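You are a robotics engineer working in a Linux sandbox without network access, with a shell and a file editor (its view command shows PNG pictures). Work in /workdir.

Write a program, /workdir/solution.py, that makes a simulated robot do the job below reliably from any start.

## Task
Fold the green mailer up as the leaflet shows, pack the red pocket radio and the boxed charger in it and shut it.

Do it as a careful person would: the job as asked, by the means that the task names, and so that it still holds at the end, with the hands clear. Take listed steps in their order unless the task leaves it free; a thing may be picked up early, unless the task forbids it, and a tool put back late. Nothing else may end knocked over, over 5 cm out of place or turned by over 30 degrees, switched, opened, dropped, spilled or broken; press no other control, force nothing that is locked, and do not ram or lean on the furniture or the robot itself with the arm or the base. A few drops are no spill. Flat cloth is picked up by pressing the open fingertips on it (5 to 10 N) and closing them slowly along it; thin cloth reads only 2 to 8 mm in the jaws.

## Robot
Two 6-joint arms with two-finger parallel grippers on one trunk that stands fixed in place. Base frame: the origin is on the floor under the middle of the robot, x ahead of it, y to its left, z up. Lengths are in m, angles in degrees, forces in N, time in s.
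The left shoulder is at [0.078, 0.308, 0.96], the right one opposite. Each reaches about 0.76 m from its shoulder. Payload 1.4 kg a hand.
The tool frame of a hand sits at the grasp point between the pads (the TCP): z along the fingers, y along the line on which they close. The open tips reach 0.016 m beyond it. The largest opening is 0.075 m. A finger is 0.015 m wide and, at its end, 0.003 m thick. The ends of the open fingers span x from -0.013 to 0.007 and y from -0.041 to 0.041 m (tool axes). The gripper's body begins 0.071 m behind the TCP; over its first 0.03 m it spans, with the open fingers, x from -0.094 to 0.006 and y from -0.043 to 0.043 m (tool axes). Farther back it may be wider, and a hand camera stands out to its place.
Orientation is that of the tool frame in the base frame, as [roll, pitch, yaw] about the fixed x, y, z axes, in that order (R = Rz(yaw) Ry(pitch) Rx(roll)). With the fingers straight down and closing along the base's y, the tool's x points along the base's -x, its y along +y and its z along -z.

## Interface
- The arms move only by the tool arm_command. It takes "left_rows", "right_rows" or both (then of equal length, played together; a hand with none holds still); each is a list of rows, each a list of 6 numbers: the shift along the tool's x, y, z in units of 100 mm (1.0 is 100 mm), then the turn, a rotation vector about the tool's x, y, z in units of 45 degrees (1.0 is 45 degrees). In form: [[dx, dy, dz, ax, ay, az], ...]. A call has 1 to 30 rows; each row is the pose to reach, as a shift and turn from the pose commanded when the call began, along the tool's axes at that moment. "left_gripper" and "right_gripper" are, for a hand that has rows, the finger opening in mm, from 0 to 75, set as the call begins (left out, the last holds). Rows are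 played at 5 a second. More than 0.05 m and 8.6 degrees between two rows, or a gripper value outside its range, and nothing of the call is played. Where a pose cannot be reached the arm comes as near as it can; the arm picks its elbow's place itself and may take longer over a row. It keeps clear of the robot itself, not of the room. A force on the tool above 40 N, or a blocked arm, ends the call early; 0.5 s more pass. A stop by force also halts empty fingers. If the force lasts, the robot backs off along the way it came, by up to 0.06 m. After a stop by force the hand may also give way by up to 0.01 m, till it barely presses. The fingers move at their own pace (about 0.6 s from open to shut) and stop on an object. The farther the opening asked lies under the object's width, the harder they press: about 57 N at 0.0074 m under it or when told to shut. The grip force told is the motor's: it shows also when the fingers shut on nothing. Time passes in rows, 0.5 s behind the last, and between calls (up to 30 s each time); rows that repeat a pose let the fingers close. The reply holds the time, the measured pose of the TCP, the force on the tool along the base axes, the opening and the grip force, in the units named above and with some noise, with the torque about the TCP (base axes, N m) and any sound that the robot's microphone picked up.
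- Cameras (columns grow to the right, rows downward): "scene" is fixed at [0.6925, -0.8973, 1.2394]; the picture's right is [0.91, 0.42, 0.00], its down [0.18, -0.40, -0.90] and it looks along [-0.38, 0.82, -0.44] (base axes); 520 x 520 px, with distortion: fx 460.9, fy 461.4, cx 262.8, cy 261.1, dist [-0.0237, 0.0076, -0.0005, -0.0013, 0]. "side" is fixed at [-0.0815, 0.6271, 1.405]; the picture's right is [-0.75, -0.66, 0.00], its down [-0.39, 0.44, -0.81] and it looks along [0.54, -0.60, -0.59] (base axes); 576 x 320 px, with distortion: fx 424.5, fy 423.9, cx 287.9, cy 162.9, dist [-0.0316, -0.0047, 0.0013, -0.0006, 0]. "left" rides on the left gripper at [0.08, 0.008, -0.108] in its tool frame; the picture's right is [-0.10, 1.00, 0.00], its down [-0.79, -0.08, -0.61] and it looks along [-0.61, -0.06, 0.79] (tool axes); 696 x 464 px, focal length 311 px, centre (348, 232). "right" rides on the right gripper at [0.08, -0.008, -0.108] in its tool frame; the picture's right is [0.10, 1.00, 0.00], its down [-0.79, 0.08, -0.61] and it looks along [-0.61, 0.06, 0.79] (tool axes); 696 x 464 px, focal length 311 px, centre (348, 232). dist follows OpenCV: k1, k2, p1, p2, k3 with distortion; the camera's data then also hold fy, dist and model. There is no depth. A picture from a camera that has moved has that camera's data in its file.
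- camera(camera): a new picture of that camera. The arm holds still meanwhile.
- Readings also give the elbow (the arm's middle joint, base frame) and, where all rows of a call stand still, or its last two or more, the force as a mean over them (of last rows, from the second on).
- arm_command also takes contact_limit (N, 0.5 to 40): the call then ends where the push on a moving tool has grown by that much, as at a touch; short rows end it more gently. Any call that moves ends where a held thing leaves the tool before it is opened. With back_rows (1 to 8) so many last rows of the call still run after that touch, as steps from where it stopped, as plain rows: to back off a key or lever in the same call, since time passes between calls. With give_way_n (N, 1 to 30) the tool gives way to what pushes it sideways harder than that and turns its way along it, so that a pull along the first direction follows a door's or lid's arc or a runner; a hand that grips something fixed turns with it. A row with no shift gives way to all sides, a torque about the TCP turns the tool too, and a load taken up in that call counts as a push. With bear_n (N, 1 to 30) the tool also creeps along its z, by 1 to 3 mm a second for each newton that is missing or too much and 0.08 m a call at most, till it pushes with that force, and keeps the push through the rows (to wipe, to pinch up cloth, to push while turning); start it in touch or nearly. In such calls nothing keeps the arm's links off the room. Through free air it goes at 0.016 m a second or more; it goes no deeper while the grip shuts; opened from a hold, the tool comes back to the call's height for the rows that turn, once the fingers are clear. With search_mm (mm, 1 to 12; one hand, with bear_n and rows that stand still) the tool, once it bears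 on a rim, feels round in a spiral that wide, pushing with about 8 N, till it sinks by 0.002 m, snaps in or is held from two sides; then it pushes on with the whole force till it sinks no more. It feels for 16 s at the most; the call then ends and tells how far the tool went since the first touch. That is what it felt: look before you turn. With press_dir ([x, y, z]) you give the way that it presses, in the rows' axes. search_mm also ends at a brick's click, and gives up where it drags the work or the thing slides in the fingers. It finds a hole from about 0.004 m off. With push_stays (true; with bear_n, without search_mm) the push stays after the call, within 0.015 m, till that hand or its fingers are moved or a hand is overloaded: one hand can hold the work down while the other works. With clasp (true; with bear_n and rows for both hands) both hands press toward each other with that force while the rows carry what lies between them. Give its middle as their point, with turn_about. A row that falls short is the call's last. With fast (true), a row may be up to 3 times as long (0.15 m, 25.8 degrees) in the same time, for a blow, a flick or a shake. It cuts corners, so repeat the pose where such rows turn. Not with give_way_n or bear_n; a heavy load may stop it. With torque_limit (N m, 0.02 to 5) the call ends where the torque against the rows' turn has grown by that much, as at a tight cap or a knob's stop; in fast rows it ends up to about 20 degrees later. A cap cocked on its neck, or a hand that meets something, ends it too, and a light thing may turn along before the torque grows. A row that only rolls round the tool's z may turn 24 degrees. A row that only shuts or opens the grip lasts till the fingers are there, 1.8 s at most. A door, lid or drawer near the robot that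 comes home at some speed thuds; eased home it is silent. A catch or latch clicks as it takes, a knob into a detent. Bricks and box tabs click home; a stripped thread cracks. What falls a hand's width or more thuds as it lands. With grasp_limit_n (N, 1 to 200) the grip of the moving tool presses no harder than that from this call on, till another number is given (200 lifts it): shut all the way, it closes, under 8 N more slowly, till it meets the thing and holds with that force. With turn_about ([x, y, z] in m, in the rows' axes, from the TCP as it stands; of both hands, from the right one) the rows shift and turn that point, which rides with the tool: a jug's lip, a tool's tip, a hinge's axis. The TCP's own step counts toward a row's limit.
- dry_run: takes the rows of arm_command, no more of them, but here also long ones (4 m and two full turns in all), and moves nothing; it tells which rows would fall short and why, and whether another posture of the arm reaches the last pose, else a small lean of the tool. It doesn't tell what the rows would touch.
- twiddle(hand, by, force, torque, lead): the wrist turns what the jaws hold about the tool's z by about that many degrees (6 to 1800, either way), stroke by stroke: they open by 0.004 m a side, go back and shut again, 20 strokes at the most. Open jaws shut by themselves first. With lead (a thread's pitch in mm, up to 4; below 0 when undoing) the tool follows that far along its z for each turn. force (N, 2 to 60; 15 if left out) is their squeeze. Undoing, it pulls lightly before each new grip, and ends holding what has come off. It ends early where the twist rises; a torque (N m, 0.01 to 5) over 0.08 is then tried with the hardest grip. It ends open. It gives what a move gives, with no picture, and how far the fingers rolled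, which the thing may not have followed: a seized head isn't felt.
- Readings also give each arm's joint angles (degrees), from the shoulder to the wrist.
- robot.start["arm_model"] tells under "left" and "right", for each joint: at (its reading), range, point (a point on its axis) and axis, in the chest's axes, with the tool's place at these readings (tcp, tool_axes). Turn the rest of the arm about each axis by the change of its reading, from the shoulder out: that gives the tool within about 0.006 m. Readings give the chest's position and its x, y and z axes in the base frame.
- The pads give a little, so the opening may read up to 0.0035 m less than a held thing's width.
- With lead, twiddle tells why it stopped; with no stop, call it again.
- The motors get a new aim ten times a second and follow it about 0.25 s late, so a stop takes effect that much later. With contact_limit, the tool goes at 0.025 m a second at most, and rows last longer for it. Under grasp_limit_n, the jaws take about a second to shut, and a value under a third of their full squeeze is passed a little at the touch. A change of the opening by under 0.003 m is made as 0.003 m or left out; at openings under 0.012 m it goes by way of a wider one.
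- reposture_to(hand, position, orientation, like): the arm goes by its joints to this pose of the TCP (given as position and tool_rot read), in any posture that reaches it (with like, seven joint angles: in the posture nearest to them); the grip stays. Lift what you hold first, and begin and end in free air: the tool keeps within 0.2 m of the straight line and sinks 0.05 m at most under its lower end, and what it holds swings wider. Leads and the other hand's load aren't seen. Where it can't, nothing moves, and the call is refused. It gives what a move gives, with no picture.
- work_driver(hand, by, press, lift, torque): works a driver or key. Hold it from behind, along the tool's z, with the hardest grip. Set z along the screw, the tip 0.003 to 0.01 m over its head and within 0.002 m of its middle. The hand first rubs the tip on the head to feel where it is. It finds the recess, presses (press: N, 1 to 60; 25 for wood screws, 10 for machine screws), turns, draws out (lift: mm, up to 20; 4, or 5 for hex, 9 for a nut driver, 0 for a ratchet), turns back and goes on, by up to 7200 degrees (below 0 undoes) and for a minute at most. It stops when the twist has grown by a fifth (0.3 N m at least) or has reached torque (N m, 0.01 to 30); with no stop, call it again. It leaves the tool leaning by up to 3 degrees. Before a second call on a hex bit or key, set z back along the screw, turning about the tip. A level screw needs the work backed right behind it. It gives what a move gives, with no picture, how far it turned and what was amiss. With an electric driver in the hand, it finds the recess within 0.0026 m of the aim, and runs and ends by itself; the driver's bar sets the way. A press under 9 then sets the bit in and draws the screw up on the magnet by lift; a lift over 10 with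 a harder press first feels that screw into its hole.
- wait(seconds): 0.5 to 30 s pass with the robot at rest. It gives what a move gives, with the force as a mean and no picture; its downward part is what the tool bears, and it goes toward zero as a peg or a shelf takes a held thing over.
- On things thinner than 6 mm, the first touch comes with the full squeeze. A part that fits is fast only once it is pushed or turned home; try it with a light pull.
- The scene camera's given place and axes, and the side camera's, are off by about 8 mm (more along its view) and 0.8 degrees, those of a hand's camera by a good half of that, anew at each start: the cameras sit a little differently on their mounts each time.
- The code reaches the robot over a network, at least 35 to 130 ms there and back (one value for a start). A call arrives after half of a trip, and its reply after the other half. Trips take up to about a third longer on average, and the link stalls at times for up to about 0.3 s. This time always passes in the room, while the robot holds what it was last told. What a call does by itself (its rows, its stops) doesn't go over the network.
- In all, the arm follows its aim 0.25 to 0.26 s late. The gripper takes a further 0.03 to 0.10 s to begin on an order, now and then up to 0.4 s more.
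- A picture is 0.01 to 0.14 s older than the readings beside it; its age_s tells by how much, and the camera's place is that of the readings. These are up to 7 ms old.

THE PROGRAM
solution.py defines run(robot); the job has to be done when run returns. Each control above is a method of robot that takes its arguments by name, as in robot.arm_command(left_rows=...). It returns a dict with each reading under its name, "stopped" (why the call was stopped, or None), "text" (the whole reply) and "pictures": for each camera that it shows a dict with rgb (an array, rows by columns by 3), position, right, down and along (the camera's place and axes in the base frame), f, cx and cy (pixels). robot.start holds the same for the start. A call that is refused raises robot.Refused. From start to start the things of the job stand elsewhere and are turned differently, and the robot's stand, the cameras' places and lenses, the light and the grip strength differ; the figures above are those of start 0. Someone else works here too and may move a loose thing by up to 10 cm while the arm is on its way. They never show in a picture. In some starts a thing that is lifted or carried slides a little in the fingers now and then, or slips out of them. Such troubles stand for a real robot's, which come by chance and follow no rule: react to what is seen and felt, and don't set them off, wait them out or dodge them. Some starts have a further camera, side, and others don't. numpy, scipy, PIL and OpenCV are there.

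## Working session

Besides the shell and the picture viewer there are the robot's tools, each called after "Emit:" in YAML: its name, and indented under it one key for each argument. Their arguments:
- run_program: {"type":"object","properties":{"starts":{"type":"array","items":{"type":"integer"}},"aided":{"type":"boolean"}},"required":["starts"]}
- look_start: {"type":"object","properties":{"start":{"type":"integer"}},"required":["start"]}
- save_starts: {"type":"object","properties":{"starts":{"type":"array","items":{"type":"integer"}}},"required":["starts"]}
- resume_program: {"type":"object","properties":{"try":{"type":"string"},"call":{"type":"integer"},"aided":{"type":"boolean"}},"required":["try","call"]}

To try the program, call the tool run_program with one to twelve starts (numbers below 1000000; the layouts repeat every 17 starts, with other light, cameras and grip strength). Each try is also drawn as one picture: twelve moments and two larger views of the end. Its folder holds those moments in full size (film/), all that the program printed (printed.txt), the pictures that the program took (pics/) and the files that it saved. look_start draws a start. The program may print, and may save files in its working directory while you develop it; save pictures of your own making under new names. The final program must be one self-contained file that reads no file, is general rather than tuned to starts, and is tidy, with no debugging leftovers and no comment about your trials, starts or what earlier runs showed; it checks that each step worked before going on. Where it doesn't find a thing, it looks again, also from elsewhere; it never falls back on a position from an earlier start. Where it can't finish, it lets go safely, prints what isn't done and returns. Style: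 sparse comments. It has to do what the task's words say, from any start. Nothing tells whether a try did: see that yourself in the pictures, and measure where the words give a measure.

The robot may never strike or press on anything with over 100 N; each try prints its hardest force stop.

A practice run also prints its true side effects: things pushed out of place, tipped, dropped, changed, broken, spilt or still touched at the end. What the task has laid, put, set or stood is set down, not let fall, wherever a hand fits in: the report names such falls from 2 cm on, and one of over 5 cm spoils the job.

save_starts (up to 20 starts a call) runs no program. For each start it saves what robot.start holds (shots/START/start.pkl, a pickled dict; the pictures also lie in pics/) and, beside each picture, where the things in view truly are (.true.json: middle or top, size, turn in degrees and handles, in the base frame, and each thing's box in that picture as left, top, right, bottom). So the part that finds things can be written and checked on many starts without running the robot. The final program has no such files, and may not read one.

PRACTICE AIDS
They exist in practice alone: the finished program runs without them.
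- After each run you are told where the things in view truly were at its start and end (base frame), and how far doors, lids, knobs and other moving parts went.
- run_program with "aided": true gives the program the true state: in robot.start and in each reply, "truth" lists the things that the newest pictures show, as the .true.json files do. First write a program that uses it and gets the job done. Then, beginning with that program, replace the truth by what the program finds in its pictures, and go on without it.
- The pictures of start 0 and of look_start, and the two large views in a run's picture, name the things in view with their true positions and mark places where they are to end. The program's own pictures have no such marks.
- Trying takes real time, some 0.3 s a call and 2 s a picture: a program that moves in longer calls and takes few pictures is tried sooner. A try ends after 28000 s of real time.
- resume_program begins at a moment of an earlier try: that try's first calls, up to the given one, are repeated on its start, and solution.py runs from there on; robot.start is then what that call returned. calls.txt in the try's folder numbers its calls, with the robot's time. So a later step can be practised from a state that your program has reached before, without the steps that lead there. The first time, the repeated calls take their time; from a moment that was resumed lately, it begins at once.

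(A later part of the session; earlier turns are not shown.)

```bash
cd /workdir && for r in runs/08[5-9]_* runs/090*; do echo -n "${r:5} "; grep SEEN $r/log.txt | tail -1 | cut -c1-140; done; cat src/see.py
```

```text
085_start41 #750 SEEN [401. -36.] -97 moved [23. -0.] -3 mis 0.434>0.024 err [-12.0, -5.0, -1] l=49/52 t=61/58
086_start41 #693 SEEN [353. -31.] -89 moved [-1.  3.] -3 mis 0.184>0.021 err [-13.0, -3.0, 0] l=83/91 t=89/88
087_start40 #602 SEEN [370. -33.] -89 moved [6. 1.] -1 mis 1.084>0.025 err [-5.0, 5.0, 1] l=82/91 t=84/-99
087_start43 #467 SEEN [367. -31.] -91 moved [-1.  1.] -0 mis 0.055>0.056 err [-6.0, -1.0, -1] 
087_start45 #604 SEEN [366. -32.] -89 moved [-1. -0.] -0 mis 0.646>0.018 err [-5.0, -0.0, 0] l=82/-99 t=86/-99
087_start47 #550 SEEN [368. -30.] -88 moved [-2.  2.] 1 mis 0.592>0.019 err [-1.0, 3.0, 1] l=84/91 t=88/-99
087_start49 #606 SEEN [377. -34.] -92 moved [10. -1.] -3 mis 0.685>0.020 err [-8.0, -2.0, 0] l=84/-99 t=83/-99
087_start50 #591 SEEN [368. -32.] -88 moved [-1. -0.] -0 mis 0.959>0.025 err [-5.0, 9.0, 2] l=93/91 t=90/-99
087_start51 #619 SEEN [360. -30.] -89 moved [-7.  2.] 0 mis 0.872>0.023 err [9.0, 2.0, 0] l=82/-99 t=85/-99
087_start52 #280 SEEN [ 267. -149.] 138 moved [-113. -134.] -38 mis 0.881>0.173 err [-117.0, -77.0, -33] f=24/78 b=115/74 l=22/0 rfe=-8/-1 rbe=-8/-4 lfe
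087_start53 #626 SEEN [368. -30.] -91 moved [2. 0.] -1 mis 0.525>0.019 err [5.0, -0.0, 0] l=83/-99 t=87/-99
087_start59 #612 SEEN [366. -31.] -89 moved [0. 1.] -1 mis 0.730>0.021 err [2.0, 3.0, 0] l=92/91 t=90/-99
087_start61 #605 SEEN [370. -31.] -91 moved [0. 1.] -1 mis 0.612>0.021 err [-15.0, 3.0, 0] l=92/-99 t=90/-99
087_start65 #577 SEEN [364. -32.] -91 moved [-5. -2.] -1 mis 0.819>0.019 err [1.0, -2.0, 0] l=83/-99 t=86/-99
088_start52 #619 SEEN [368. -30.] -90 moved [-0.  1.] -0 mis 1.003>0.026 err [5.0, 0.0, 0] l=92/91 t=90/-99
088_start54 #586 SEEN [360. -32.] -89 moved [-5.  1.] 0 mis 0.729>0.018 err [-8.0, 7.0, 1] l=83/91 t=86/-99
088_start55 #585 SEEN [360. -33.] -86 moved [-6.  1.] 1 mis 0.836>0.024 err [-11.0, -3.0, 0] l=91/91 t=81/-99
088_start56 #581 SEEN [366. -27.] -88 moved [1. 2.] 1 mis 0.609>0.020 err [-8.0, -4.0, 0] l=84/91 t=89/-99
088_start57 #602 SEEN [363. -32.] -88 moved [-2.  1.] -1 mis 1.075>0.028 err [-5.0, 7.0, 1] l=83/91 t=75/-99
088_start58 #599 SEEN [367. -29.] -89 moved [-2.  2.] 0 mis 0.547>0.020 err [-13.0, -2.0, 0] l=84/-99 t=88/-99
088_start60 #627 SEEN [363. -34.] -87 moved [-0.  0.] 1 mis 0.866>0.023 err [-12.0, 2.0, 0] l=84/91 t=87/-99
088_start62 #607 SEEN [365. -32.] -89 moved [-2.  1.] 0 mis 0.676>0.019 err [-3.0, -0.0, 0] l=92/91 t=90/-99
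088_start63 #581 SEEN [372. -37.] -88 moved [11. -3.] -2 mis 0.756>0.073 err [-5.0, -4.0, 0] l=89/92 t=71/-99
088_start64 #739 SEEN [410. -37.] -113 moved [ 6. -1.] -7 mis 0.093>0.019 err [-0.0, 2.0, 1] l=53/53 t=43/43
088_start66 #575 SEEN [366. -31.] -90 moved [-3. -0.] -2 mis 0.630>0.022 err [-8.0, -1.0, 0] l=83/91 t=86/-99
088_start69 #587 SEEN [365. -31.] -89 moved [-1.  2.] 0 mis 1.042>0.026 err [5.0, 0.0, 1] l=84/-99 t=84/-99
089_start64 #555 SEEN [364. -32.] -90 moved [-3.  0.] -1 mis 0.652>0.018 err [0.0, 4.0, 1] l=83/-99 t=85/-99
090_start54 #586 SEEN [363. -32.] -89 moved [-3.  0.] -0 mis 0.665>0.022 err [-9.0, 7.0, 1] l=83/91 t=85/-99


class View:
    """A picture with its camera."""

    def __init__(self, picture, camera):
        self.camera, self.pose, self.tool = camera, camera_pose(picture), None
        self.rgb = np.ascontiguousarray(picture['rgb'], np.uint8)
        self.focal = vec(picture['f'], picture.get('fy', picture['f']))
        self.centre = vec(picture['cx'], picture['cy']) - 0.5
        self.dist = picture.get('dist')
        r, g, b = cv2.split(cv2.GaussianBlur(self.rgb.astype(np.float32), (0, 0), 0.8))
        self.tint = g - r
        self.green = (g - np.maximum(r, b) > 0.2 * g + 3) & (g > 22)
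        self.plain = (g - r < 0.1 * g) & (r > 75)

    def project(self, pts, camera=None):
        q = apply(inv(self.pose if camera is None else camera), pts)
        xy = q[..., :2] / np.maximum(q[..., 2:], 0.005)
        if self.dist is not None:
            k1, k2, p1, p2, k3 = self.dist
            x, y = xy[..., 0], xy[..., 1]
            r2 = np.minimum(x * x + y * y, 1.5)
            k = 1 + r2 * (k1 + r2 * (k2 + r2 * k3))
            xy = np.stack([x * k + 2 * p1 * x * y + p2 * (r2 + 2 * x * x),
                           y * k + p1 * (r2 + 2 * y * y) + 2 * p2 * x * y], -1)
        return np.clip(xy * self.focal + self.centre, -9000, 9000)

    def sample(self, image, uv, outside=0.0):
        return map_coordinates(np.asarray(image, np.float32), [uv[..., 1], uv[..., 0]], order=1, cval=outside)

    def flattened(self, pts, blur):
        """The colours at a grid of points, blurred over some length."""
        distance = np.linalg.norm(pts[len(pts) // 2, len(pts) // 2] - self.pose[:3, 3])
        rgb = cv2.GaussianBlur(self.rgb.astype(np.float32), (0, 0), blur * self.focal[0] / distance)
        return cv2.remap(rgb, self.project(pts).astype(np.float32), None, cv2.INTER_LINEAR)

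    def faces(self, mailer):
        """For each panel, the pose of the face that the camera sees."""
        out = {}
        for name, T in mailer.frames().items():
            facing = np.sign((self.pose[:3, 3] - T[:3, 3]) @ T[:3, 2])
            out[name] = T @ pose(p=mm(0, 0, facing * CARD / 2))
        return out

    def painted(self, polygons, scale=1):
        mask = np.zeros(np.array(self.green.shape) // scale, np.uint8)
        for pts in polygons:
            pts = clipped(pts, self.pose)
            if len(pts) > 2:
                cv2.fillPoly(mask, [np.round(((self.project(pts) + 0.5) / scale - 0.5) * 8).astype(np.int32)], 1, shift=3)
        return mask

    def silhouette(self, mailer):
        return self.painted([apply(T, CORNERS[name]) for name, T in self.faces(mailer).items()])

    def edges(self, mailer, reach):
        """Matches of the mailer's outline with the picture's green edges, sought up to reach pixels away."""
        mask = cv2.morphologyEx(self.silhouette(mailer), cv2.MORPH_CLOSE, np.ones((7, 7), np.uint8))
        frames = mailer.frames()
        names, local, uv, tangent, outward = [], [], [], [], []
        for name, T in self.faces(mailer).items():
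            pts, normals = RIMS[name]
            ahead = apply(inv(self.pose) @ T, pts)[:, 2] > 0.03
            pts, normals = pts[ahead], normals[ahead]
            here = self.project(apply(T, pts))
            names += [name] * len(pts)
            local.append(apply(inv(frames[name]) @ T, pts))
            uv.append(here)
            tangent.append(self.project(apply(T, pts + 0.001 * np.cross(UP, normals))) - here)
            outward.append(self.project(apply(T, pts + 0.001 * normals)) - here)
        local, uv, tangent, outward = map(np.vstack, (local, uv, tangent, outward))
        normal = tangent[:, ::-1] * (1, -1) / (np.linalg.norm(tangent, axis=1)[:, None] + 1e-9)
        normal *= np.sign((normal * outward).sum(1))[:, None]
        rim = (self.sample(mask, uv + 2.5 * normal, 1) < 0.1) & (self.sample(mask, uv - 2.5 * normal) > 0.9)
        names, local, uv, normal = np.array(names)[rim], local[rim], uv[rim], normal[rim]
        steps = np.arange(-reach - 5, reach + 5.1, 0.5)
        line = uv[:, None] + normal[:, None] * steps[:, None]
        tint = self.sample(self.tint, line, np.nan)
        drop = np.nan_to_num(tint[:, 8:-12] - tint[:, 12:-8])
        drop *= self.sample(self.plain, line[:, 20:]) * self.sample(self.green, line[:, 4:-16]) > 0.5
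        best = np.clip((drop * (1 - 0.3 * (steps[10:-10] / reach) ** 2)).argmax(1), 1, drop.shape[1] - 2)
        a, b, c = (drop[np.arange(len(best)), best + k] for k in (-1, 0, 1))
        shift = steps[10:-10][best] + np.clip(0.25 * (a - c) / np.minimum(a - 2 * b + c, -1e-3), -0.5, 0.5)
        ok = (b > 9) & (np.abs(shift) < reach - 0.3)
        return Edges(self, names[ok], local[ok], (uv + normal * shift[:, None])[ok], normal[ok])


class Edges:
    def __init__(self, view, names, local, uv, normal):
        self.view, self.names, self.local, self.uv, self.normal = view, names, local, uv, normal
        self.groups = {name: names == name for name in set(names)}

    def points(self, frames):
        pts = np.zeros_like(self.local)
        for name, group in self.groups.items():
            pts[group] = apply(frames[name], self.local[group])
        return pts

    def misses(self, pts, camera=None):
        return ((self.view.project(pts, camera) - self.uv) * self.normal).sum(1)


def clipped(pts, camera):
    """The part of a polygon that lies before the camera."""
    depth = (pts - camera[:3, 3]) @ camera[:3, 2] - 0.02
    if depth.min() > 0:
        return pts
    out = []
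    for a, b, da, db in zip(pts, np.roll(pts, -1, 0), depth, np.roll(depth, -1)):
        if da > 0:
            out.append(a)
        if da * db < 0:
            out.append(a + (b - a) * da / (da - db))
    return np.array(out)


CELL = 0.005
GRID = np.stack(np.meshgrid(np.arange(-0.1, 1.05, CELL), np.arange(-0.8, 0.8, CELL), [TABLE], indexing='ij'), -1)[:, :, 0]


def from_above(view, image, height=0.0):
    pts = GRID + height * UP
    ahead = (pts - view.pose[:3, 3]) @ view.pose[:3, 2] > 0.6 * np.linalg.norm(pts - view.pose[:3, 3], axis=-1)
    return view.sample(image, view.project(pts)) * ahead


def find_blank(views):
    """Rough place of the flat blank, and the share of it that was seen."""
    evidence = np.mean([from_above(v, v.green.astype(np.float32) - v.plain) for v in views], 0).astype(np.float32)
    best, half = (-np.inf,), 56
    for yaw in range(0, 360, 4):
        shape = np.zeros((2 * half + 1, 2 * half + 1), np.float32)
        for pts in Mailer(pose(turn(UP, yaw))).corners():
            cv2.fillPoly(shape, [np.round((pts[:, 1::-1] / CELL + half) * 8).astype(np.int32)], 1.0, shift=3)
        padded = cv2.copyMakeBorder(evidence, half, half, half, half, cv2.BORDER_CONSTANT)
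        score = cv2.matchTemplate(padded, cv2.GaussianBlur(shape, (0, 0), 1.5), cv2.TM_CCORR) / shape.sum()
        i, j = np.unravel_index(score.argmax(), score.shape)
        best = max(best, (score[i, j], *GRID[i, j, :2], yaw))
    return on_table(*best[1:]), best[0]


def green_has_moved(before, after):
    """Whether green has turned into bare table, and bare table into green, in a fixed camera's pictures."""
    changes = [cv2.erode((a.green & b.plain).astype(np.uint8), np.ones((2, 2), np.uint8)).sum() for a, b in ((before, after), (after, before))]
    return min(changes) > 40


def register(view, mailer, reaches=(40, 25, 15, 8, 5, 3, 3)):
    """Move the view's camera till the mailer fits the picture; gives the weights of that pose, or None."""
    start = view.pose
    for reach in reaches:
        edges = view.edges(mailer, reach)
        if len(edges.uv) < 60:
            break
        pts = edges.points(mailer.frames())
        fit = least_squares(lambda x: np.r_[edges.misses(pts, view.pose @ nudge(x[:6])) + x[6], reach * x[6] / 2],
                            np.zeros(7), loss='cauchy', f_scale=max(0.7, reach / 6), x_scale=[1, 1, 1, 4, 4, 4, 1], ftol=1e-4)
        view.pose = view.pose @ nudge(fit.x[:6])
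    else:
        if np.sum(np.abs(fit.fun) < 1) > 100 and np.median(np.abs(fit.fun)) < 0.7:
            spread = 2.5 * np.linalg.inv(fit.jac.T @ fit.jac)[:6, :6] + np.diag(vec(0.08, 0.08, 0.08, 0.3, 0.3, 0.3) ** 2)
            return np.linalg.cholesky(np.linalg.inv(spread)).T
    view.pose = start
    return None


FINGER_CORNERS = np.array([mm(6.8, 39, 14.5), mm(6.8, -39, 14.5)])


def finger_corners(views, mount):
    """Pixels of the two open fingertips: they alone are neither bright nor green in any picture."""
    r, g = (np.array([v.rgb[..., k] for v in views], np.float32) for k in (0, 1))
    bright = cv2.GaussianBlur(np.maximum(g, 3 * g - 2 * r).max(0), (0, 0), 0.6)
    found = []
    for u, v in np.round(views[0].project(FINGER_CORNERS, mount)).astype(int):
        patch = cv2.resize(bright[v - 35:v + 55, u - 45:u + 45], None, fx=4, fy=4, interpolation=cv2.INTER_CUBIC)
        finger, behind = np.percentile(patch[-60:], 12), np.percentile(patch[:140], 25)
        _, labels = cv2.connectedComponents((patch < (finger + behind) / 2).astype(np.uint8))
        bottom = labels[-1][labels[-1] > 0]
        if not len(bottom):
            return None
        rows, cols = np.nonzero(labels == np.bincount(bottom).argmax())
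        top, middle = rows.min(), cols[rows < rows.min() + 7].mean()
        if top < 20:
            return None
        found.append([u - 45 + (middle + 0.5) / 4 - 0.5, v - 35 + top / 4 - 0.5])
    return np.array(found)


def refine(mailer, views, doubts, reaches=(12, 8, 5, 3, 3)):
    """Fit the mailer's place, and the creases whose doubt in degrees is given, to the pictures' edges."""
    def misses(x):
        frames = mailer.varied(x, doubts).frames()
        px = np.concatenate([e.misses(e.points(frames)) for e in found]) / max(1.0, reach / 5)
        return np.r_[np.sign(px) * np.sqrt(np.log1p(px * px)), 2 * x / spread]

    x, spread = np.zeros(3 + len(doubts)), vec(6, 15, 15, *np.minimum(list(doubts.values()), 8))
    for reach in reaches:
        found = [view.edges(mailer.varied(x, doubts), reach) for view in views]
        x = least_squares(misses, x, ftol=1e-3, max_nfev=12).x
    return mailer.varied(x, doubts)


class Sighting:
    """The green card and the bare table in some pictures, but for some polygons."""
    SCALE = 2

    def __init__(self, views, mailer, ignored):
        self.maps = []
        for view in views:
            outside = 1 - view.painted(ignored, self.SCALE)
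            green, plain = (image[::self.SCALE, ::self.SCALE] * outside for image in (view.green, view.plain))
            labels = label(green)[0]
            near = cv2.dilate(view.painted(mailer.corners(), self.SCALE), np.ones((15, 15), np.uint8)) > 0
            card = np.isin(labels, labels[near & (labels > 0)])
            self.maps.append((view, card, cv2.erode(plain.astype(np.uint8), np.ones((3, 3), np.uint8)) - card.astype(np.float32)))
        self.area = sum(card.sum() for _, card, _ in self.maps)

    def mismatch(self, mailer):
        """The pixels that contradict this mailer, as a share of the card that is seen."""
        polygons = mailer.corners()
        wrong = self.area + sum(cv2.sumElems(against * view.painted(polygons, self.SCALE))[0] for view, _, against in self.maps)
        return (wrong + 100) / (self.area + 100)

    def search(self, mailer, doubts):
        spread = vec(10, 35, 35, *doubts.values())
        cost = lambda x: self.mismatch(mailer.varied(x, doubts)) + 0.0005 * np.sum((x / spread) ** 2)
        x = np.zeros(len(spread))
        for scale, reach in ((1, 3), (1, 5), (0.5, 4), (0.5, 2), (0.25, 2), (0.25, 2), (0.1, 2)):
            for step in np.diag(scale * spread):
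                if step.max() >= 2.5:
                    x = min((x + k * step for k in range(-reach, reach + 1)), key=cost)
        return mailer.varied(x, doubts)
```

```bash
cd /workdir && cp -r src src_090 && ./final.sh && cat src/main.py src/kin.py src/setting.py
```

```text
  2057  12792 104083 solution.py


def stages(job):
    return [('finding the things', job.look_around), ('clearing room', job.clear_table), ('placing the blank', job.set_up),
            ('the front and back walls', job.stand_walls), ('the ears', job.fold_ears),
            ('the left side wall', lambda: job.lock_side('left')), ('the right side wall', lambda: job.lock_side('right')),
            ('packing', job.pack), ('the wings and the tuck', job.fold_flaps), ('shutting the lid', job.shut_lid)]


def run(robot):
    job = Shutting(robot)
    todo = stages(job)
    try:
        while todo:
            todo[0][1]()
            todo.pop(0)
    except (Trouble, robot.Refused) as trouble:
        print(f'Stopped: {trouble}. Not done: {", ".join(name for name, _ in todo)}.')
        try:
            if job.held:
                job.set_down()
            job.withdraw()
        except (Trouble, robot.Refused) as trouble:
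            print(f'The hands could not be drawn clear: {trouble}.')
import re
from itertools import product

import cv2
import numpy as np
from scipy.ndimage import label, map_coordinates
from scipy.optimize import least_squares
from scipy.spatial import ConvexHull
from scipy.spatial.transform import Rotation as Rot

HANDS = ('left', 'right')
SIDE = {'left': 1.0, 'right': -1.0}
UP = np.array([0.0, 0.0, 1.0])
TABLE = 0.74
JOINT_RANGE = np.array([[-148, 173], [-88, 118], [2, 175], [-88, 88], [2, 178], [-118, 118]], float)


def vec(*a):
    return np.array(a, float)


def mm(*a):
    return np.array(a, float) / 1000


def unit(v):
    return np.asarray(v, float) / np.linalg.norm(v)


def turn(axis, deg):
    return cv2.Rodrigues(unit(axis) * np.radians(deg))[0]


def pose(R=None, p=None):
    T = np.eye(4)
    if R is not None:
        T[:3, :3] = R
    if p is not None:
        T[:3, 3] = p
    return T


def inv(T):
    return pose(T[:3, :3].T, -T[:3, :3].T @ T[:3, 3])


def apply(T, pts):
    return np.asarray(pts, float) @ T[:3, :3].T + T[:3, 3]


def about(point, axis, deg):
    R = turn(axis, deg)
    return pose(R, np.asarray(point, float) - R @ point)


def nudge(x):
    """Pose of a rotation vector in degrees and a shift in millimetres."""
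    return pose(cv2.Rodrigues(np.radians(x[:3]))[0], np.asarray(x[3:]) / 1000)


def on_table(x, y, yaw):
    return pose(turn(UP, yaw), (x, y, TABLE))


def heading(deg):
    return vec(np.cos(np.radians(deg)), np.sin(np.radians(deg)), 0)


def slanted(toward, tilt, camera):
    """Tool axes: fingers tilted from straight down toward one heading, the camera on the side of another."""
    z = np.sin(np.radians(tilt)) * heading(toward) - np.cos(np.radians(tilt)) * UP
    x = turn(np.cross(heading(toward), UP), tilt) @ heading(camera)
    return np.c_[x, np.cross(z, x), z]


def wrap(deg):
    return (deg + 180.0) % 360.0 - 180.0


def yaw_of(T):
    return np.degrees(np.arctan2(T[1, 0], T[0, 0]))


def rotvec(R):
    return Rot.from_matrix(R[:3, :3]).as_rotvec()


def blend(A, B, s):
    R = A[:3, :3] @ Rot.from_rotvec(s * rotvec(A[:3, :3].T @ B[:3, :3])).as_matrix()
    return pose(R, A[:3, 3] + s * (B[:3, 3] - A[:3, 3]))


def gap(A, B):
    return np.linalg.norm(A[:3, 3] - B[:3, 3]), np.degrees(np.linalg.norm(rotvec(A[:3, :3].T @ B[:3, :3])))


def joint_lines(hand):
    s = SIDE[hand]
    y, z = 0.3 * s, 0.96
    return [(vec(0.06, y, z), vec(0, 0, -s)), (vec(0.08, y, z), vec(0, 1, 0)),
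            (vec(0.08, y, z + 0.264), vec(0, 1, 0)), (vec(0.325, y, z + 0.324), vec(0, 1, 0)),
            (vec(0.399, y, z + 0.324), vec(0, 0, s)), (vec(0.399, y, z + 0.324), vec(-s, 0, 0))]


HOME = vec(0, 0, 90, 0, 90, 0)
TOOL_HOME = np.array([[0.0, 0, 1], [0, 1, 0], [-1, 0, 0]])


def forward(hand, q):
    """Tool pose and the joints' lines for six joint angles."""
    T, lines = np.eye(4), []
    for (p, a), d in zip(joint_lines(hand), np.asarray(q) - HOME):
        lines.append((apply(T, p), T[:3, :3] @ a))
        T = T @ about(p, a, d)
    return T @ pose(TOOL_HOME, vec(0.5653, 0.3 * SIDE[hand], 1.24)), lines


def inverse(hand, T):
    """Joint angles for a tool pose (elbow up), or None where it is too far."""
    s = SIDE[hand]
    w = apply(T, vec(-0.044, 0, -0.1663)) - vec(0.06, 0.3 * s, 0.96)
    bearing = np.arctan2(w[1], w[0])
    c, n = np.cos(bearing), np.sin(bearing)
    R = np.array([[c, n, 0], [-n, c, 0], [0, 0, 1]]) @ T[:3, :3]
    swing = np.arcsin(np.clip(R[1, 2], -1, 1))
    pitch = np.arctan2(-R[2, 2], R[0, 2])
    r = np.hypot(w[0], w[1]) - 0.02 - 0.074 * np.cos(pitch)
    h = w[2] + 0.074 * np.sin(pitch)
    a, b, d = 0.264, np.hypot(0.245, 0.06), np.hypot(r, h)
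    if not abs(a - b) + 0.01 < d < a + b:
        return None
    q2 = np.arctan2(r, h) - np.arccos((a * a + d * d - b * b) / (2 * a * d))
    q3 = np.pi - np.arccos((a * a + b * b - d * d) / (2 * a * b)) + np.arctan2(0.06, 0.245)
    q4 = pitch - q2 - q3 + np.pi / 2
    y5 = vec(-np.sin(swing) * np.cos(pitch), np.cos(swing), np.sin(swing) * np.sin(pitch))
    roll = np.arctan2(R[:, 0] @ y5, R[:, 1] @ y5)
    return np.degrees([-s * bearing, q2, q3, q4, np.pi / 2 + s * swing, -s * roll])


def margin(hand, T):
    """Degrees left to the nearest joint limit; below zero where the pose can't be reached."""
    q = inverse(hand, T)
    if q is None:
        return -50.0
    stretch = q[2] - 26.0
    return min(np.min(q - JOINT_RANGE[:, 0]), np.min(JOINT_RANGE[:, 1] - q), stretch)


PIVOT, BENCH = pose(p=mm(0, 35, 0)), on_table(0.38, -0.03, -90)
SPOTS = [(s * x, y) for s in (1, -1) for x, y in ((190, 0), (125, 0), (112, 78), (112, -76), (50, -85), (50, 25), (100, 160), (45, 235))]
OVERVIEW = (((0.22, 0.42, 0.95), 3, 0), ((0.27, 0.54, 0.99), 14, -35), ((0.33, 0.36, 1.02), 20, 0), ((0.30, 0.2, 0.99), 14, 45))


class Setting(Job):
    """Finds the things and brings the blank to where both hands can work on it."""

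    def overview(self):
        views = []
        for (x, y, z), tilt, toward in OVERVIEW:
            self.rig.move({hand: pose(slanted(s * toward, tilt, 180 + s * toward), (x, s * y, z)) for hand, s in SIDE.items()},
                          dict.fromkeys(HANDS, 75), speed=0.04, rest=2)
            views += [self.rig.look(hand) for hand in HANDS]
        self.rig.move(PARKED, speed=0.04)
        return views

    def look_around(self):
        for hand in HANDS:
            self.rig.settle(hand)
        self.rig.move(PARKED)
        self.calibration = Calibration(self.rig)
        for _ in range(3):
            views = self.overview()
            place = self.calibration.survey(find_blank(views + [self.rig.look('scene')])[0], 5)
            if place is not None:
                break
        else:
            raise Trouble('the blank does not lie still')
        for view in views:
            self.rig.locate(view)
        views += self.calibration.views
        self.mailer = Mailer(place)
        self.table = Table(views, self.mailer)
        self.stand = find_stand(views, self.mailer) or self.stand
        self.choose_places()
        report(self, views); pickle.dump((views, self.mailer), open('views.pkl', 'wb'))  #D
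        for item in self.items:
            if not item.find(views, self.top()):
                self.seek(item)
            report_item(self, item)  #D

    def top(self):
        return (self.table.margin(GRID) > 0.02) & (self.stand.clearance(GRID) > 0.01)

    def choose_places(self):
        """Where the front and back walls are folded, where the rest is, and where the blank has room to turn."""
        foot = apply(self.stand.place, vec((0, 0, 0), (0, 0.1, 0)))[:, 0].mean()
        x = max(np.clip(foot - 0.11, 0.335, 0.38), min(self.table.near + 0.075, 0.39))
        ys = np.arange(-0.035, -0.2, -0.01)
        y = max(ys[:5], key=lambda y: min(0.03, self.stand.clearance(Mailer(on_table(x, y, 180)).rim()).min()))
        self.first = on_table(x, y, 180)
        behind_ear = mm(-255, 128, 35), mm(-155, 100, 9)
        self.home = max((BENCH @ pose(turn(UP, angle)) for angle in (0, 10, 17, 23)), key=lambda P: min(0.024, *self.stand.clearance(apply(P, behind_ear))))
        self.turning = max((vec(max(x, 0.355), w, TABLE) for w in ys[ys <= y]), key=lambda p: min(0.26, self.stand.clearance(p)))

    def stroke(self, place, spare=0.022):
        """The places that the blank passes in its next slide, or None where it has arrived."""
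        shift, angle = gap(place, self.first)
        if shift < 0.012 and angle < 4:
            return None
        here, goal = place @ PIVOT, self.first @ PIVOT
        share = wrap(yaw_of(goal) - yaw_of(here)) / max(1, np.ceil(angle / 45))
        aims = [(goal[:3, 3], share)] * bool(angle <= 45) + [(self.turning, share * part) for part in (1, 0.5, 0)]
        ways = []
        for point, rotation in aims:
            shift = (point - here[:3, 3]) * min(1, 0.14 / (np.linalg.norm(point - here[:3, 3]) + 1e-9))
            ways.append([on_table(*(here[:3, 3] + s * shift)[:2], yaw_of(here) + s * rotation) @ inv(PIVOT) for s in np.linspace(0, 1, 9)])
        clearance = lambda P: self.stand.clearance(self.mailer.changed(place=P).rim()).min()
        enough = min(spare, clearance(place) - 0.002)
        return max(ways, key=lambda way: min(enough, *map(clearance, way)))

    def finger_track(self, hand, points, tilts=(24, 38, 5, -14), cameras=(180,)):
        """Poses that lead shut fingertips along some points, or None; fingers that point ahead would jam."""
        toward = bearing_from(hand, points[len(points) // 2])
        ways = [d / (np.linalg.norm(d) + 0.001) for d in np.diff(points, axis=0)]
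        for tilt, swing, camera in product(tilts, (0, -60 * SIDE[hand]), cameras):
            poses = [with_tip(slanted(toward + swing, tilt, toward + camera), p) for p in points]
            if (ways @ poses[0][:3, 2]).max() < 0.13 and self.room(hand, [*poses[::4], raised(poses[0], 0.08), raised(poses[-1], 0.09)]) > 0.022:
                return poses
        return None

    def tracks(self, way):
        """For both hands, tracks on two far-apart spots of the blank, or None."""
        options = {hand: [] for hand in HANDS}
        for spot in SPOTS:
            points = np.array([apply(P, mm(*spot, 2)) for P in way])
            for hand in HANDS:
                poses = self.table.margin(points).min() > 0.025 and self.finger_track(hand, points)
                if poses:
                    options[hand].append((points, poses))
        best, tracks = 0.15, None
        for (a, left), (b, right) in product(options['left'], options['right']):
            apart = (a - b)[:, 1].min()
            wrists = apart - 0.15 * (left[0][1, 2] - right[0][1, 2])
            if (score := min(apart, wrists - 0.06, 0.6 - apart) + 0.1 * min(0, left[0][2, 2] * right[0][2, 2] - 0.8)) > best:
                best, tracks = score, {'left': left, 'right': right}
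        return tracks

    def place_blank(self):
        for spare in [0.022] * 7 + [0.01, 0.0] + [-0.015] * 6:
            way = self.stroke(self.mailer.place, spare)
            if way is None:
                return
            tracks = self.tracks(way) or self.tracks(way := way[:5])
            if tracks is None:
                raise Trouble('the blank lies out of reach')
            self.attempt(lambda: self.drag(tracks))
            self.mailer = self.mailer.changed(place=way[-1])
            self.overlook(view=self.blank_view)
        raise Trouble('the blank does not slide where it should')

    def set_up(self):
        for _ in range(3):
            self.place_blank()
            self.travel(PARKED, 75)
            place = self.calibration.survey(self.mailer.place, 3)
            if place is not None:
                self.mailer = Mailer(place)
                report(self)  #D
                return
            self.overlook(view=self.blank_view)
        raise Trouble('the blank does not lie still')

    def turning_way(self):
        """The places that the mailer passes from the first working place to the second."""
        stops = [self.first, on_table(*self.turning[:2], 195), on_table(*self.turning[:2], 255), self.home]
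        return [blend(A, B, s) for A, B, n in zip(stops, stops[1:], (2, 4, 2)) for s in np.arange(1, n + 1) / n]


def gripping(place, item, flip, tilt):
    """The tool pose that takes an item across its width, the fingertips tilted along its length."""
    camera = yaw_of(place) + flip
    return with_tip(slanted(camera + 180, tilt, camera), place[:3, 3] + mm(0, 0, item.size[2] - GRIP_DEPTH))


def backed(T, distance):
    return T @ pose(p=(0, 0, -distance))


GRIP_DEPTH = 11
PLAIN_TILTS, ALL_TILTS = (0, 10), (0, 10, -10, 20, -20, 28, -28, 35, -35)


class Handling(Setting):
    """Picks the items up and sets them down."""

    def grasp(self, item, place, tilts):
        """The hand, pose and tilt for taking an item at a place, or None."""
        for tilt in tilts:
            options = [(hand, gripping(place, item, flip, tilt)) for hand in HANDS for flip in (0, 180) if SIDE[hand] * place[1, 3] > -0.1]
            rooms = [self.room(hand, [T, backed(T, 0.09), raised(T, 0.04)]) for hand, T in options]
            if max(rooms) > 0.02:
                return *options[int(np.argmax(rooms))], tilt
        return None

    def views_of(self, point, count):
        """Pictures of a point from directions far apart."""
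        hand = 'left' if point[1] > self.home[1, 3] else 'right'
        toward, views = bearing_from(hand, point), []
        for swing, tilt, distance in ((-50, 12, 0.28), (50, 12, 0.28), (0, 22, 0.32), (0, 5, 0.3), (-25, 20, 0.36), (25, 20, 0.36), (0, 30, 0.42)):
            T = viewing(point, slanted(toward + swing, tilt, toward + swing + 180), distance)
            if len(views) < count and self.room(hand, [T]) > 0.02:
                self.travel({hand: T}, 75)
                views.append(self.rig.look(hand))
        return views

    def seek(self, item):
        """Find an item anew: round its last place, then all over the table."""
        views = [] if item.place is None else self.views_of(item.place[:3, 3], 3)
        if views and item.find(views, self.top()):
            return
        for y, x in product((0.2, 0.42, -0.2, -0.42, 0.0), (0.13, 0.32)):
            self.travel(PARKED)
            views += self.views_of(vec(self.table.near + x, y, TABLE), 2)
            if views and item.find(views, self.top()):
                return
        raise Trouble(f'the {item.name} is not to be seen')

    def tow(self, item):
        """Draw an item that no grasp reaches toward the nearer arm."""
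        hand = 'left' if item.place[1, 3] > self.home[1, 3] else 'right'
        home = vec(max(0.36, self.table.near + 0.08), SIDE[hand] * 0.36, TABLE)
        way = unit(home - item.place[:3, 3])
        reach = 1 / np.max(np.abs(way @ item.place[:3, :2]) / (item.size[:2] / 2000 - 0.014))
        start = item.place[:3, 3] + reach * way + mm(0, 0, item.size[2])
        poses = self.finger_track(hand, [start + s * way for s in np.linspace(0, 0.08, 9)], (24, 38, 52), (90, -90))
        if poses is None:
            raise Trouble(f'the {item.name} lies out of reach')
        self.drag({hand: poses}, 4.0)
        item.place = pose(p=0.08 * way) @ item.place
        self.seek(item)

    def holds(self, hand, item):
        return abs(self.rig.width(hand) - item.size[1]) < 6

    def pick_up(self, item):
        """Take an item and lift it a little; gives the hand and its tilt."""
        for _ in range(8):
            grasp = self.grasp(item, item.place, ALL_TILTS)
            if grasp is None:
                self.tow(item)
                continue
            (hand, T, tilt), expected = grasp, item.place
            self.travel({other(hand): PARKED[other(hand)], hand: backed(T, 0.09)}, 75)
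            if not item.find([self.rig.look(hand)], self.top()) or gap(expected, item.place)[0] > 0.012:
                self.seek(item)
                self.travel({hand: backed(T, 0.09)})
            report_item(self, item)  #D
            shift, angle = gap(expected, item.place)
            if shift > 0.012 or angle > 8:
                continue
            T = item.place @ inv(expected) @ T
            self.rig.move({hand: backed(T, 0.03)}, speed=0.02, rest=1)
            lag = pose(p=T[:3, 3] - backed(self.arms[hand].true(), -0.03)[:3, 3])
            self.rig.move({hand: lag @ T}, speed=0.008, rest=2)
            if self.arms[hand].true()[2, 3] < T[2, 3] + 0.005:
                self.rig.move({}, {hand: 0}, rest=7, grasp_limit_n=12)
                self.rig.lost_at = None
                self.held = hand, item, inv(self.arms[hand].true()) @ item.place
                if self.holds(hand, item):
                    self.rig.move({hand: raised(T, 0.035)}, speed=0.012, rest=1)
                if self.holds(hand, item):
                    return hand, tilt
            log(self, f'MISSED {item.name} w{self.rig.width(hand):.1f} dz{1000 * (self.arms[hand].true()[2, 3] - T[2, 3]):.1f}')  #D
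            self.let_go(hand)
            self.seek(item)
        raise Trouble(f'the {item.name} could not be picked up')

    def let_go(self, hand):
        self.held = None
        self.rig.move({}, {hand: 75}, rest=3, grasp_limit_n=200)
        self.rig.move({hand: backed(self.arms[hand].aim(), 0.08)}, speed=0.02)

    def has_dropped(self):
        """Whether the held item is gone from the fingers; if so, its place is a guess."""
        hand, item, grip = self.held
        if self.holds(hand, item):
            return False
        place = (self.rig.lost_at or {hand: self.arms[hand].true()})[hand] @ grip
        item.place, self.held = on_table(*place[:2, 3], yaw_of(place)), None
        log(self, f'DROPPED {item.name}')  #D
        return True

    def free_places(self, hand, item, area):
        """Places outside an area that the hand reaches: nearest first, and first those for an upright hand."""
        distance, points = distance_from(area), GRID[::3, ::3][self.table.margin(GRID[::3, ::3]) > 0.06]
        for thing in self.items:
            points = points[(np.linalg.norm(points - thing.place[:3, 3], axis=1) > 0.17) | (thing is item)]
        points = points[np.argsort(np.linalg.norm(points - item.place[:3, 3], axis=1))]
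        for (reach, tilts), point, swing in product(((0.45, (0,)), (0.58, ALL_TILTS)), points, (0, 180, 35, 215, -35, 145, 90, -90)):
            if np.linalg.norm(point - (0.06, SIDE[hand] * 0.3, TABLE)) < reach:
                place = on_table(*point[:2], bearing_from(hand, point) + swing)
                if item.apart(distance, place) > 0.035 and self.table.margin(item.corners(place)).min() > 0.025 and self.grasp(item, place, tilts):
                    yield place

    def put_aside(self, area):
        """Set the held item down outside an area."""
        hand, item, grip = self.held
        here = self.arms[hand].aim()
        for place in self.free_places(hand, item, area):
            T = place @ inv(grip)
            if self.room(hand, [T, backed(T, 0.08)]) > 0.025 and self.room(hand, way := self.way(hand, here, raised(T, 0.035))) > 0.015:
                break
        else:
            self.set_down()
            raise Trouble(f'there is no room to put the {item.name} aside')
        self.rig.move({hand: way}, speed=0.025, rest=1)
        if self.has_dropped():
            self.rig.move({hand: backed(way[-1], 0.06)}, {hand: 75}, grasp_limit_n=200)
            self.seek(item)
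        else:
            self.set_down()

    def set_down(self):
        """Lower the held item onto the table right below it."""
        hand, item, grip = self.held
        place = self.arms[hand].true() @ grip
        self.rig.move({hand: raised(self.arms[hand].aim(), TABLE - 0.001 - place[2, 3])}, speed=0.008, rest=2)
        place = self.arms[hand].true() @ grip
        item.place = on_table(*place[:2, 3], yaw_of(place))
        self.let_go(hand)

    def working_area(self):
        """The cells that the blank, and the hands at their lowest, will pass over."""
        places = [self.mailer.place]
        while len(places) < 100 and (way := self.stroke(places[-1])):
            places += way[2::2]
        polygons = [pts for P in places for pts in Mailer(P).corners()]
        polygons += [pts for P in self.turning_way() for pts in Mailer(P, {'front': 70, 'back': 70}).corners()]
        for P, x, y in ((self.first, (-110, 40), (-250, 300)), (self.home, (-260, 230), (-120, 130)), (BENCH, (-320, 320), (-120, 130))):
            polygons.append(apply(P, [mm(x[i], y[j], 0) for i, j in ((0, 0), (1, 0), (1, 1), (0, 1))]))
        return footprint(polygons)

    def clear_table(self):
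        area = self.working_area()
        for item in self.items:
            for _ in range(4):
                if item.apart(distance_from(area), item.place) > 0.018:
                    break
                self.pick_up(item)
                self.put_aside(area)
            else:
                raise Trouble(f'the {item.name} could not be put out of the way')
        self.travel(PARKED, 75)
        self.overlook(view=self.blank_view)
```

Emit:
run_program:
  starts: [70,71,72,73,74,75,76,77,78,79,80,81]
  aided: false

```text
start 70: the program ran to its end; ended at 1078 s after 570 calls; force stops 0; side effects: none; picture: runs/091_start70/film.png
truly, at the start (base frame, m): green mailer middle [0.351, -0.083, 0.741], turned -95.0 degrees; red pocket radio middle [0.433, -0.367, 0.749], turned -132.0 degrees; green mailer inside top [0.355, -0.084, 0.743], turned -95.0 degrees; boxed charger middle [0.308, 0.205, 0.748], turned 44.0 degrees; green mailer left wall top middle [0.364, 0.071, 0.741], turned to -0.0 degrees (shut 90.0, open 0.0); green mailer left inner wall middle [0.367, 0.102, 0.741], turned to -0.0 degrees (shut 90.0, open 0.0); green mailer left outer wall middle [0.362, 0.039, 0.741], turned to -0.0 degrees (shut 90.0, open 0.0); green mailer left front ear middle [0.282, 0.035, 0.741], turned to -0.0 degrees (shut 90.0, open 0.0); green mailer left back ear middle [0.439, 0.022, 0.741], turned to 0.0 degrees (shut 90.0, open 0.0); green mailer right wall top middle [0.338, -0.238, 0.741], turned to -0.0 degrees (shut 90.0, open 0.0); green mailer front wall middle [0.271, -0.076, 0.741], turned to 0.0 degrees (shut 90.0, open 0.0); green mailer right outer wall middle [0.34, -0.205, 0.741], turned to -0.0 degrees (shut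 90.0, open 0.0); green mailer right inner wall middle [0.335, -0.269, 0.741], turned to -0.0 degrees (shut 90.0, open 0.0); green mailer right front ear middle [0.263, -0.189, 0.741], turned to -0.0 degrees (shut 90.0, open 0.0); green mailer right back ear middle [0.42, -0.202, 0.741], turned to 0.0 degrees (shut 90.0, open 0.0); green mailer back wall middle [0.431, -0.09, 0.741], turned to -0.0 degrees (shut 90.0, open 0.0)
truly, at the end (base frame, m): green mailer middle [0.358, -0.033, 0.741], turned -91.0 degrees; red pocket radio middle [0.369, -0.021, 0.752], turned -91.0 degrees; green mailer inside top [0.362, -0.033, 0.743], turned -91.0 degrees; boxed charger middle [0.366, -0.046, 0.769], turned -92.0 degrees; leaflet middle [0.582, 0.316, 0.873], turned -90.0 degrees; green mailer right wall top middle [0.356, -0.123, 0.799], turned to 94.8 degrees (shut 90.0, open 0.0); green mailer right front ear middle [0.327, -0.123, 0.769], turned to 89.4 degrees (shut 90.0, open 0.0); green mailer right outer wall middle [0.356, -0.127, 0.771], turned to 89.5 degrees (shut 90.0, open 0.0); green mailer right inner wall middle [0.357, -0.12, 0.771], turned to 84.5 degrees (shut 90.0, open 0.0); green mailer right lid wing middle [0.358, -0.115, 0.776], turned to 91.5 degrees (shut 90.0, open 0.0); green mailer right back ear middle [0.385, -0.124, 0.769], turned to 89.5 degrees (shut 90.0, open 0.0); green mailer left wall top middle [0.36, 0.057, 0.799], turned to 94.6 degrees (shut 90.0, open 0.0); green mailer left front ear middle [0.331, 0.058, 0.769], turned to 89.4 degrees (shut 90.0, open 0.0); green mailer left outer wall middle [0.36, 0.06, 0.771], turned to 89.5 degrees (shut 90.0, open 0.0); green mailer left inner wall middle [0.36, 0.053, 0.771],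 turned to 84.7 degrees (shut 90.0, open 0.0); green mailer left lid wing middle [0.361, 0.049, 0.776], turned to 90.5 degrees (shut 90.0, open 0.0)
truly, parts that move: green mailer left wall top turns from 90 (shut) to 0 (open) degrees: -0 at the start, -0 to 99.3 on the way, 94.6 at the end; green mailer left inner wall turns from 90 (shut) to 0 (open) degrees: -0 at the start, -2 to 108.7 on the way, 84.7 at the end; green mailer left outer wall turns from 90 (shut) to 0 (open) degrees: -0 at the start, -0 to 90.4 on the way, 89.5 at the end; green mailer left front ear turns from 90 (shut) to 0 (open) degrees: -0 at the start, -29.1 to 172 on the way, 89.4 at the end; green mailer left back ear turns from 90 (shut) to 0 (open) degrees: 0 at the start, -23.6 to 156.2 on the way, 89.5 at the end; green mailer right wall top turns from 90 (shut) to 0 (open) degrees: -0 at the start, -4.1 to 109.3 on the way, 94.8 at the end; green mailer front wall turns from 90 (shut) to 0 (open) degrees: 0 at the start, -1 to 147.5 on the way, 89.1 at the end; green mailer right outer wall turns from 90 (shut) to 0 (open) degrees: -0 at the start, -0 to 90.4 on the way, 89.5 at the end

start 71: the program ran to its end; ended at 1047 s after 560 calls; force stops 0; side effects: none; picture: runs/091_start71/film.png
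truly, at the start (base frame, m): green mailer middle [0.428, 0.019, 0.741], turned -82.0 degrees; red pocket radio middle [0.429, -0.363, 0.749], turned 87.0 degrees; green mailer inside top [0.432, 0.02, 0.743], turned -82.0 degrees; boxed charger middle [0.352, 0.433, 0.748], turned -139.0 degrees; green mailer right front ear middle [0.365, -0.103, 0.741], turned to -0.0 degrees (shut 90.0, open 0.0); green mailer left inner wall middle [0.401, 0.204, 0.741], turned to -0.0 degrees (shut 90.0, open 0.0); green mailer left wall top middle [0.406, 0.173, 0.741], turned to -0.0 degrees (shut 90.0, open 0.0); green mailer left front ear middle [0.333, 0.12, 0.741], turned to -0.0 degrees (shut 90.0, open 0.0); green mailer left outer wall middle [0.41, 0.141, 0.741], turned to -0.0 degrees (shut 90.0, open 0.0); green mailer front wall middle [0.348, 0.008, 0.741], turned to 0.0 degrees (shut 90.0, open 0.0); green mailer right outer wall middle [0.445, -0.102, 0.741], turned to -0.0 degrees (shut 90.0, open 0.0); green mailer right wall top middle [0.449, -0.134, 0.741], turned to -0.0 degrees (shut 90.0, open 0.0); green mailer right inner wall middle [0.454, -0.165, 0.741], turned to -0.0 degrees (shut 90.0, open 0.0); green mailer left back ear middle [0.49, 0.142, 0.741], turned to 0.0 degrees (shut 90.0, open 0.0); green mailer right back ear middle [0.522, -0.081, 0.741], turned to 0.0 degrees (shut 90.0, open 0.0); green mailer left lid wing middle [0.571, 0.144, 0.741], turned to 0.0 degrees (shut 90.0, open 0.0)
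truly, at the end (base frame, m): green mailer middle [0.366, -0.035, 0.741], turned -93.0 degrees; red pocket radio middle [0.375, -0.028, 0.752], turned 86.0 degrees; green mailer inside top [0.37, -0.035, 0.743], turned -93.0 degrees; boxed charger middle [0.377, -0.048, 0.769], turned 87.0 degrees; leaflet middle [0.622, 0.389, 0.873], turned -86.0 degrees; green mailer right wall top middle [0.362, -0.125, 0.799], turned to 94.8 degrees (shut 90.0, open 0.0); green mailer right outer wall middle [0.362, -0.128, 0.771], turned to 89.6 degrees (shut 90.0, open 0.0); green mailer right inner wall middle [0.362, -0.121, 0.771], turned to 84.5 degrees (shut 90.0, open 0.0); green mailer right lid wing middle [0.363, -0.116, 0.776], turned to 91.6 degrees (shut 90.0, open 0.0); green mailer right back ear middle [0.39, -0.126, 0.769], turned to 89.5 degrees (shut 90.0, open 0.0); green mailer left wall top middle [0.371, 0.055, 0.799], turned to 94.7 degrees (shut 90.0, open 0.0); green mailer left front ear middle [0.341, 0.057, 0.769], turned to 89.4 degrees (shut 90.0, open 0.0); green mailer left outer wall middle [0.371, 0.059, 0.771], turned to 89.6 degrees (shut 90.0, open 0.0); green mailer left inner wall middle [0.37, 0.051, 0.771], turned to 84.6 degrees (shut 90.0, open 0.0); green mailer left lid wing middle [0.371, 0.046, 0.776], turned to 93.2 degrees (shut 90.0, open 0.0); green mailer left back ear middle [0.399, 0.054, 0.769], turned to 89.5 degrees (shut 90.0, open 0.0)
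truly, parts that move: green mailer right front ear turns from 90 (shut) to 0 (open) degrees: -0 at the start, -27.8 to 171.2 on the way, 89.4 at the end; green mailer left inner wall turns from 90 (shut) to 0 (open) degrees: -0 at the start, -2.1 to 108.4 on the way, 84.6 at the end; green mailer left wall top turns from 90 (shut) to 0 (open) degrees: -0 at the start, -0.9 to 99.3 on the way, 94.7 at the end; green mailer left front ear turns from 90 (shut) to 0 (open) degrees: -0 at the start, -27.8 to 171.2 on the way, 89.4 at the end; green mailer left outer wall turns from 90 (shut) to 0 (open) degrees: -0 at the start, -0 to 90.4 on the way, 89.6 at the end; green mailer front wall turns from 90 (shut) to 0 (open) degrees: 0 at the start, 0 to 146.7 on the way, 89.1 at the end; green mailer right outer wall turns from 90 (shut) to 0 (open) degrees: -0 at the start, -0 to 90.4 on the way, 89.6 at the end; green mailer right wall top turns from 90 (shut) to 0 (open) degrees: -0 at the start, -0 to 99.4 on the way, 94.8 at the end

start 72: the program ran to its end; ended at 1039 s after 549 calls; force stops 0; side effects: none; picture: runs/091_start72/film.png
truly, at the start (base frame, m): green mailer middle [0.424, 0.078, 0.741], turned -96.0 degrees; red pocket radio middle [0.549, -0.263, 0.749], turned 76.0 degrees; green mailer inside top [0.428, 0.078, 0.743], turned -96.0 degrees; boxed charger middle [0.523, 0.371, 0.748], turned 39.0 degrees; green mailer left inner wall middle [0.442, 0.264, 0.741], turned to -0.0 degrees (shut 90.0, open 0.0); green mailer left front ear middle [0.356, 0.198, 0.741], turned to -0.0 degrees (shut 90.0, open 0.0); green mailer left wall top middle [0.439, 0.233, 0.741], turned to -0.0 degrees (shut 90.0, open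 0.0); green mailer left outer wall middle [0.436, 0.2, 0.741], turned to -0.0 degrees (shut 90.0, open 0.0); green mailer right inner wall middle [0.406, -0.107, 0.741], turned to -0.0 degrees (shut 90.0, open 0.0)
truly, at the end (base frame, m): green mailer middle [0.378, -0.027, 0.741], turned -91.0 degrees; red pocket radio middle [0.387, -0.014, 0.752], turned -91.0 degrees; green mailer inside top [0.382, -0.027, 0.743], turned -91.0 degrees; boxed charger middle [0.384, -0.038, 0.769], turned -91.0 degrees; green mailer right wall top middle [0.377, -0.117, 0.799], turned to 94.8 degrees (shut 90.0, open 0.0); green mailer right front ear middle [0.347, -0.116, 0.769], turned to 89.4 degrees (shut 90.0, open 0.0); green mailer right outer wall middle [0.377, -0.12, 0.771], turned to 89.5 degrees (shut 90.0, open 0.0); green mailer right inner wall middle [0.377, -0.113, 0.771], turned to 84.5 degrees (shut 90.0, open 0.0); green mailer right lid wing middle [0.378, -0.108, 0.776], turned to 91.2 degrees (shut 90.0, open 0.0); green mailer right back ear middle [0.405, -0.117, 0.769], turned to 89.5 degrees (shut 90.0, open 0.0); green mailer left wall top middle [0.379, 0.063, 0.799], turned to 94.7 degrees (shut 90.0, open 0.0); green mailer left front ear middle [0.35, 0.064, 0.769], turned to 89.4 degrees (shut 90.0, open 0.0); green mailer left outer wall middle [0.379, 0.067, 0.771], turned to 89.5 degrees (shut 90.0, open 0.0); green mailer left inner wall middle [0.379, 0.06, 0.771], turned to 84.6 degrees (shut 90.0, open 0.0); green mailer left lid wing middle [0.38, 0.055, 0.776], turned to 90.7 degrees (shut 90.0, open 0.0); green mailer left back ear middle [0.408, 0.063, 0.769], turned to 89.5 degrees (shut 90.0, open 0.0)
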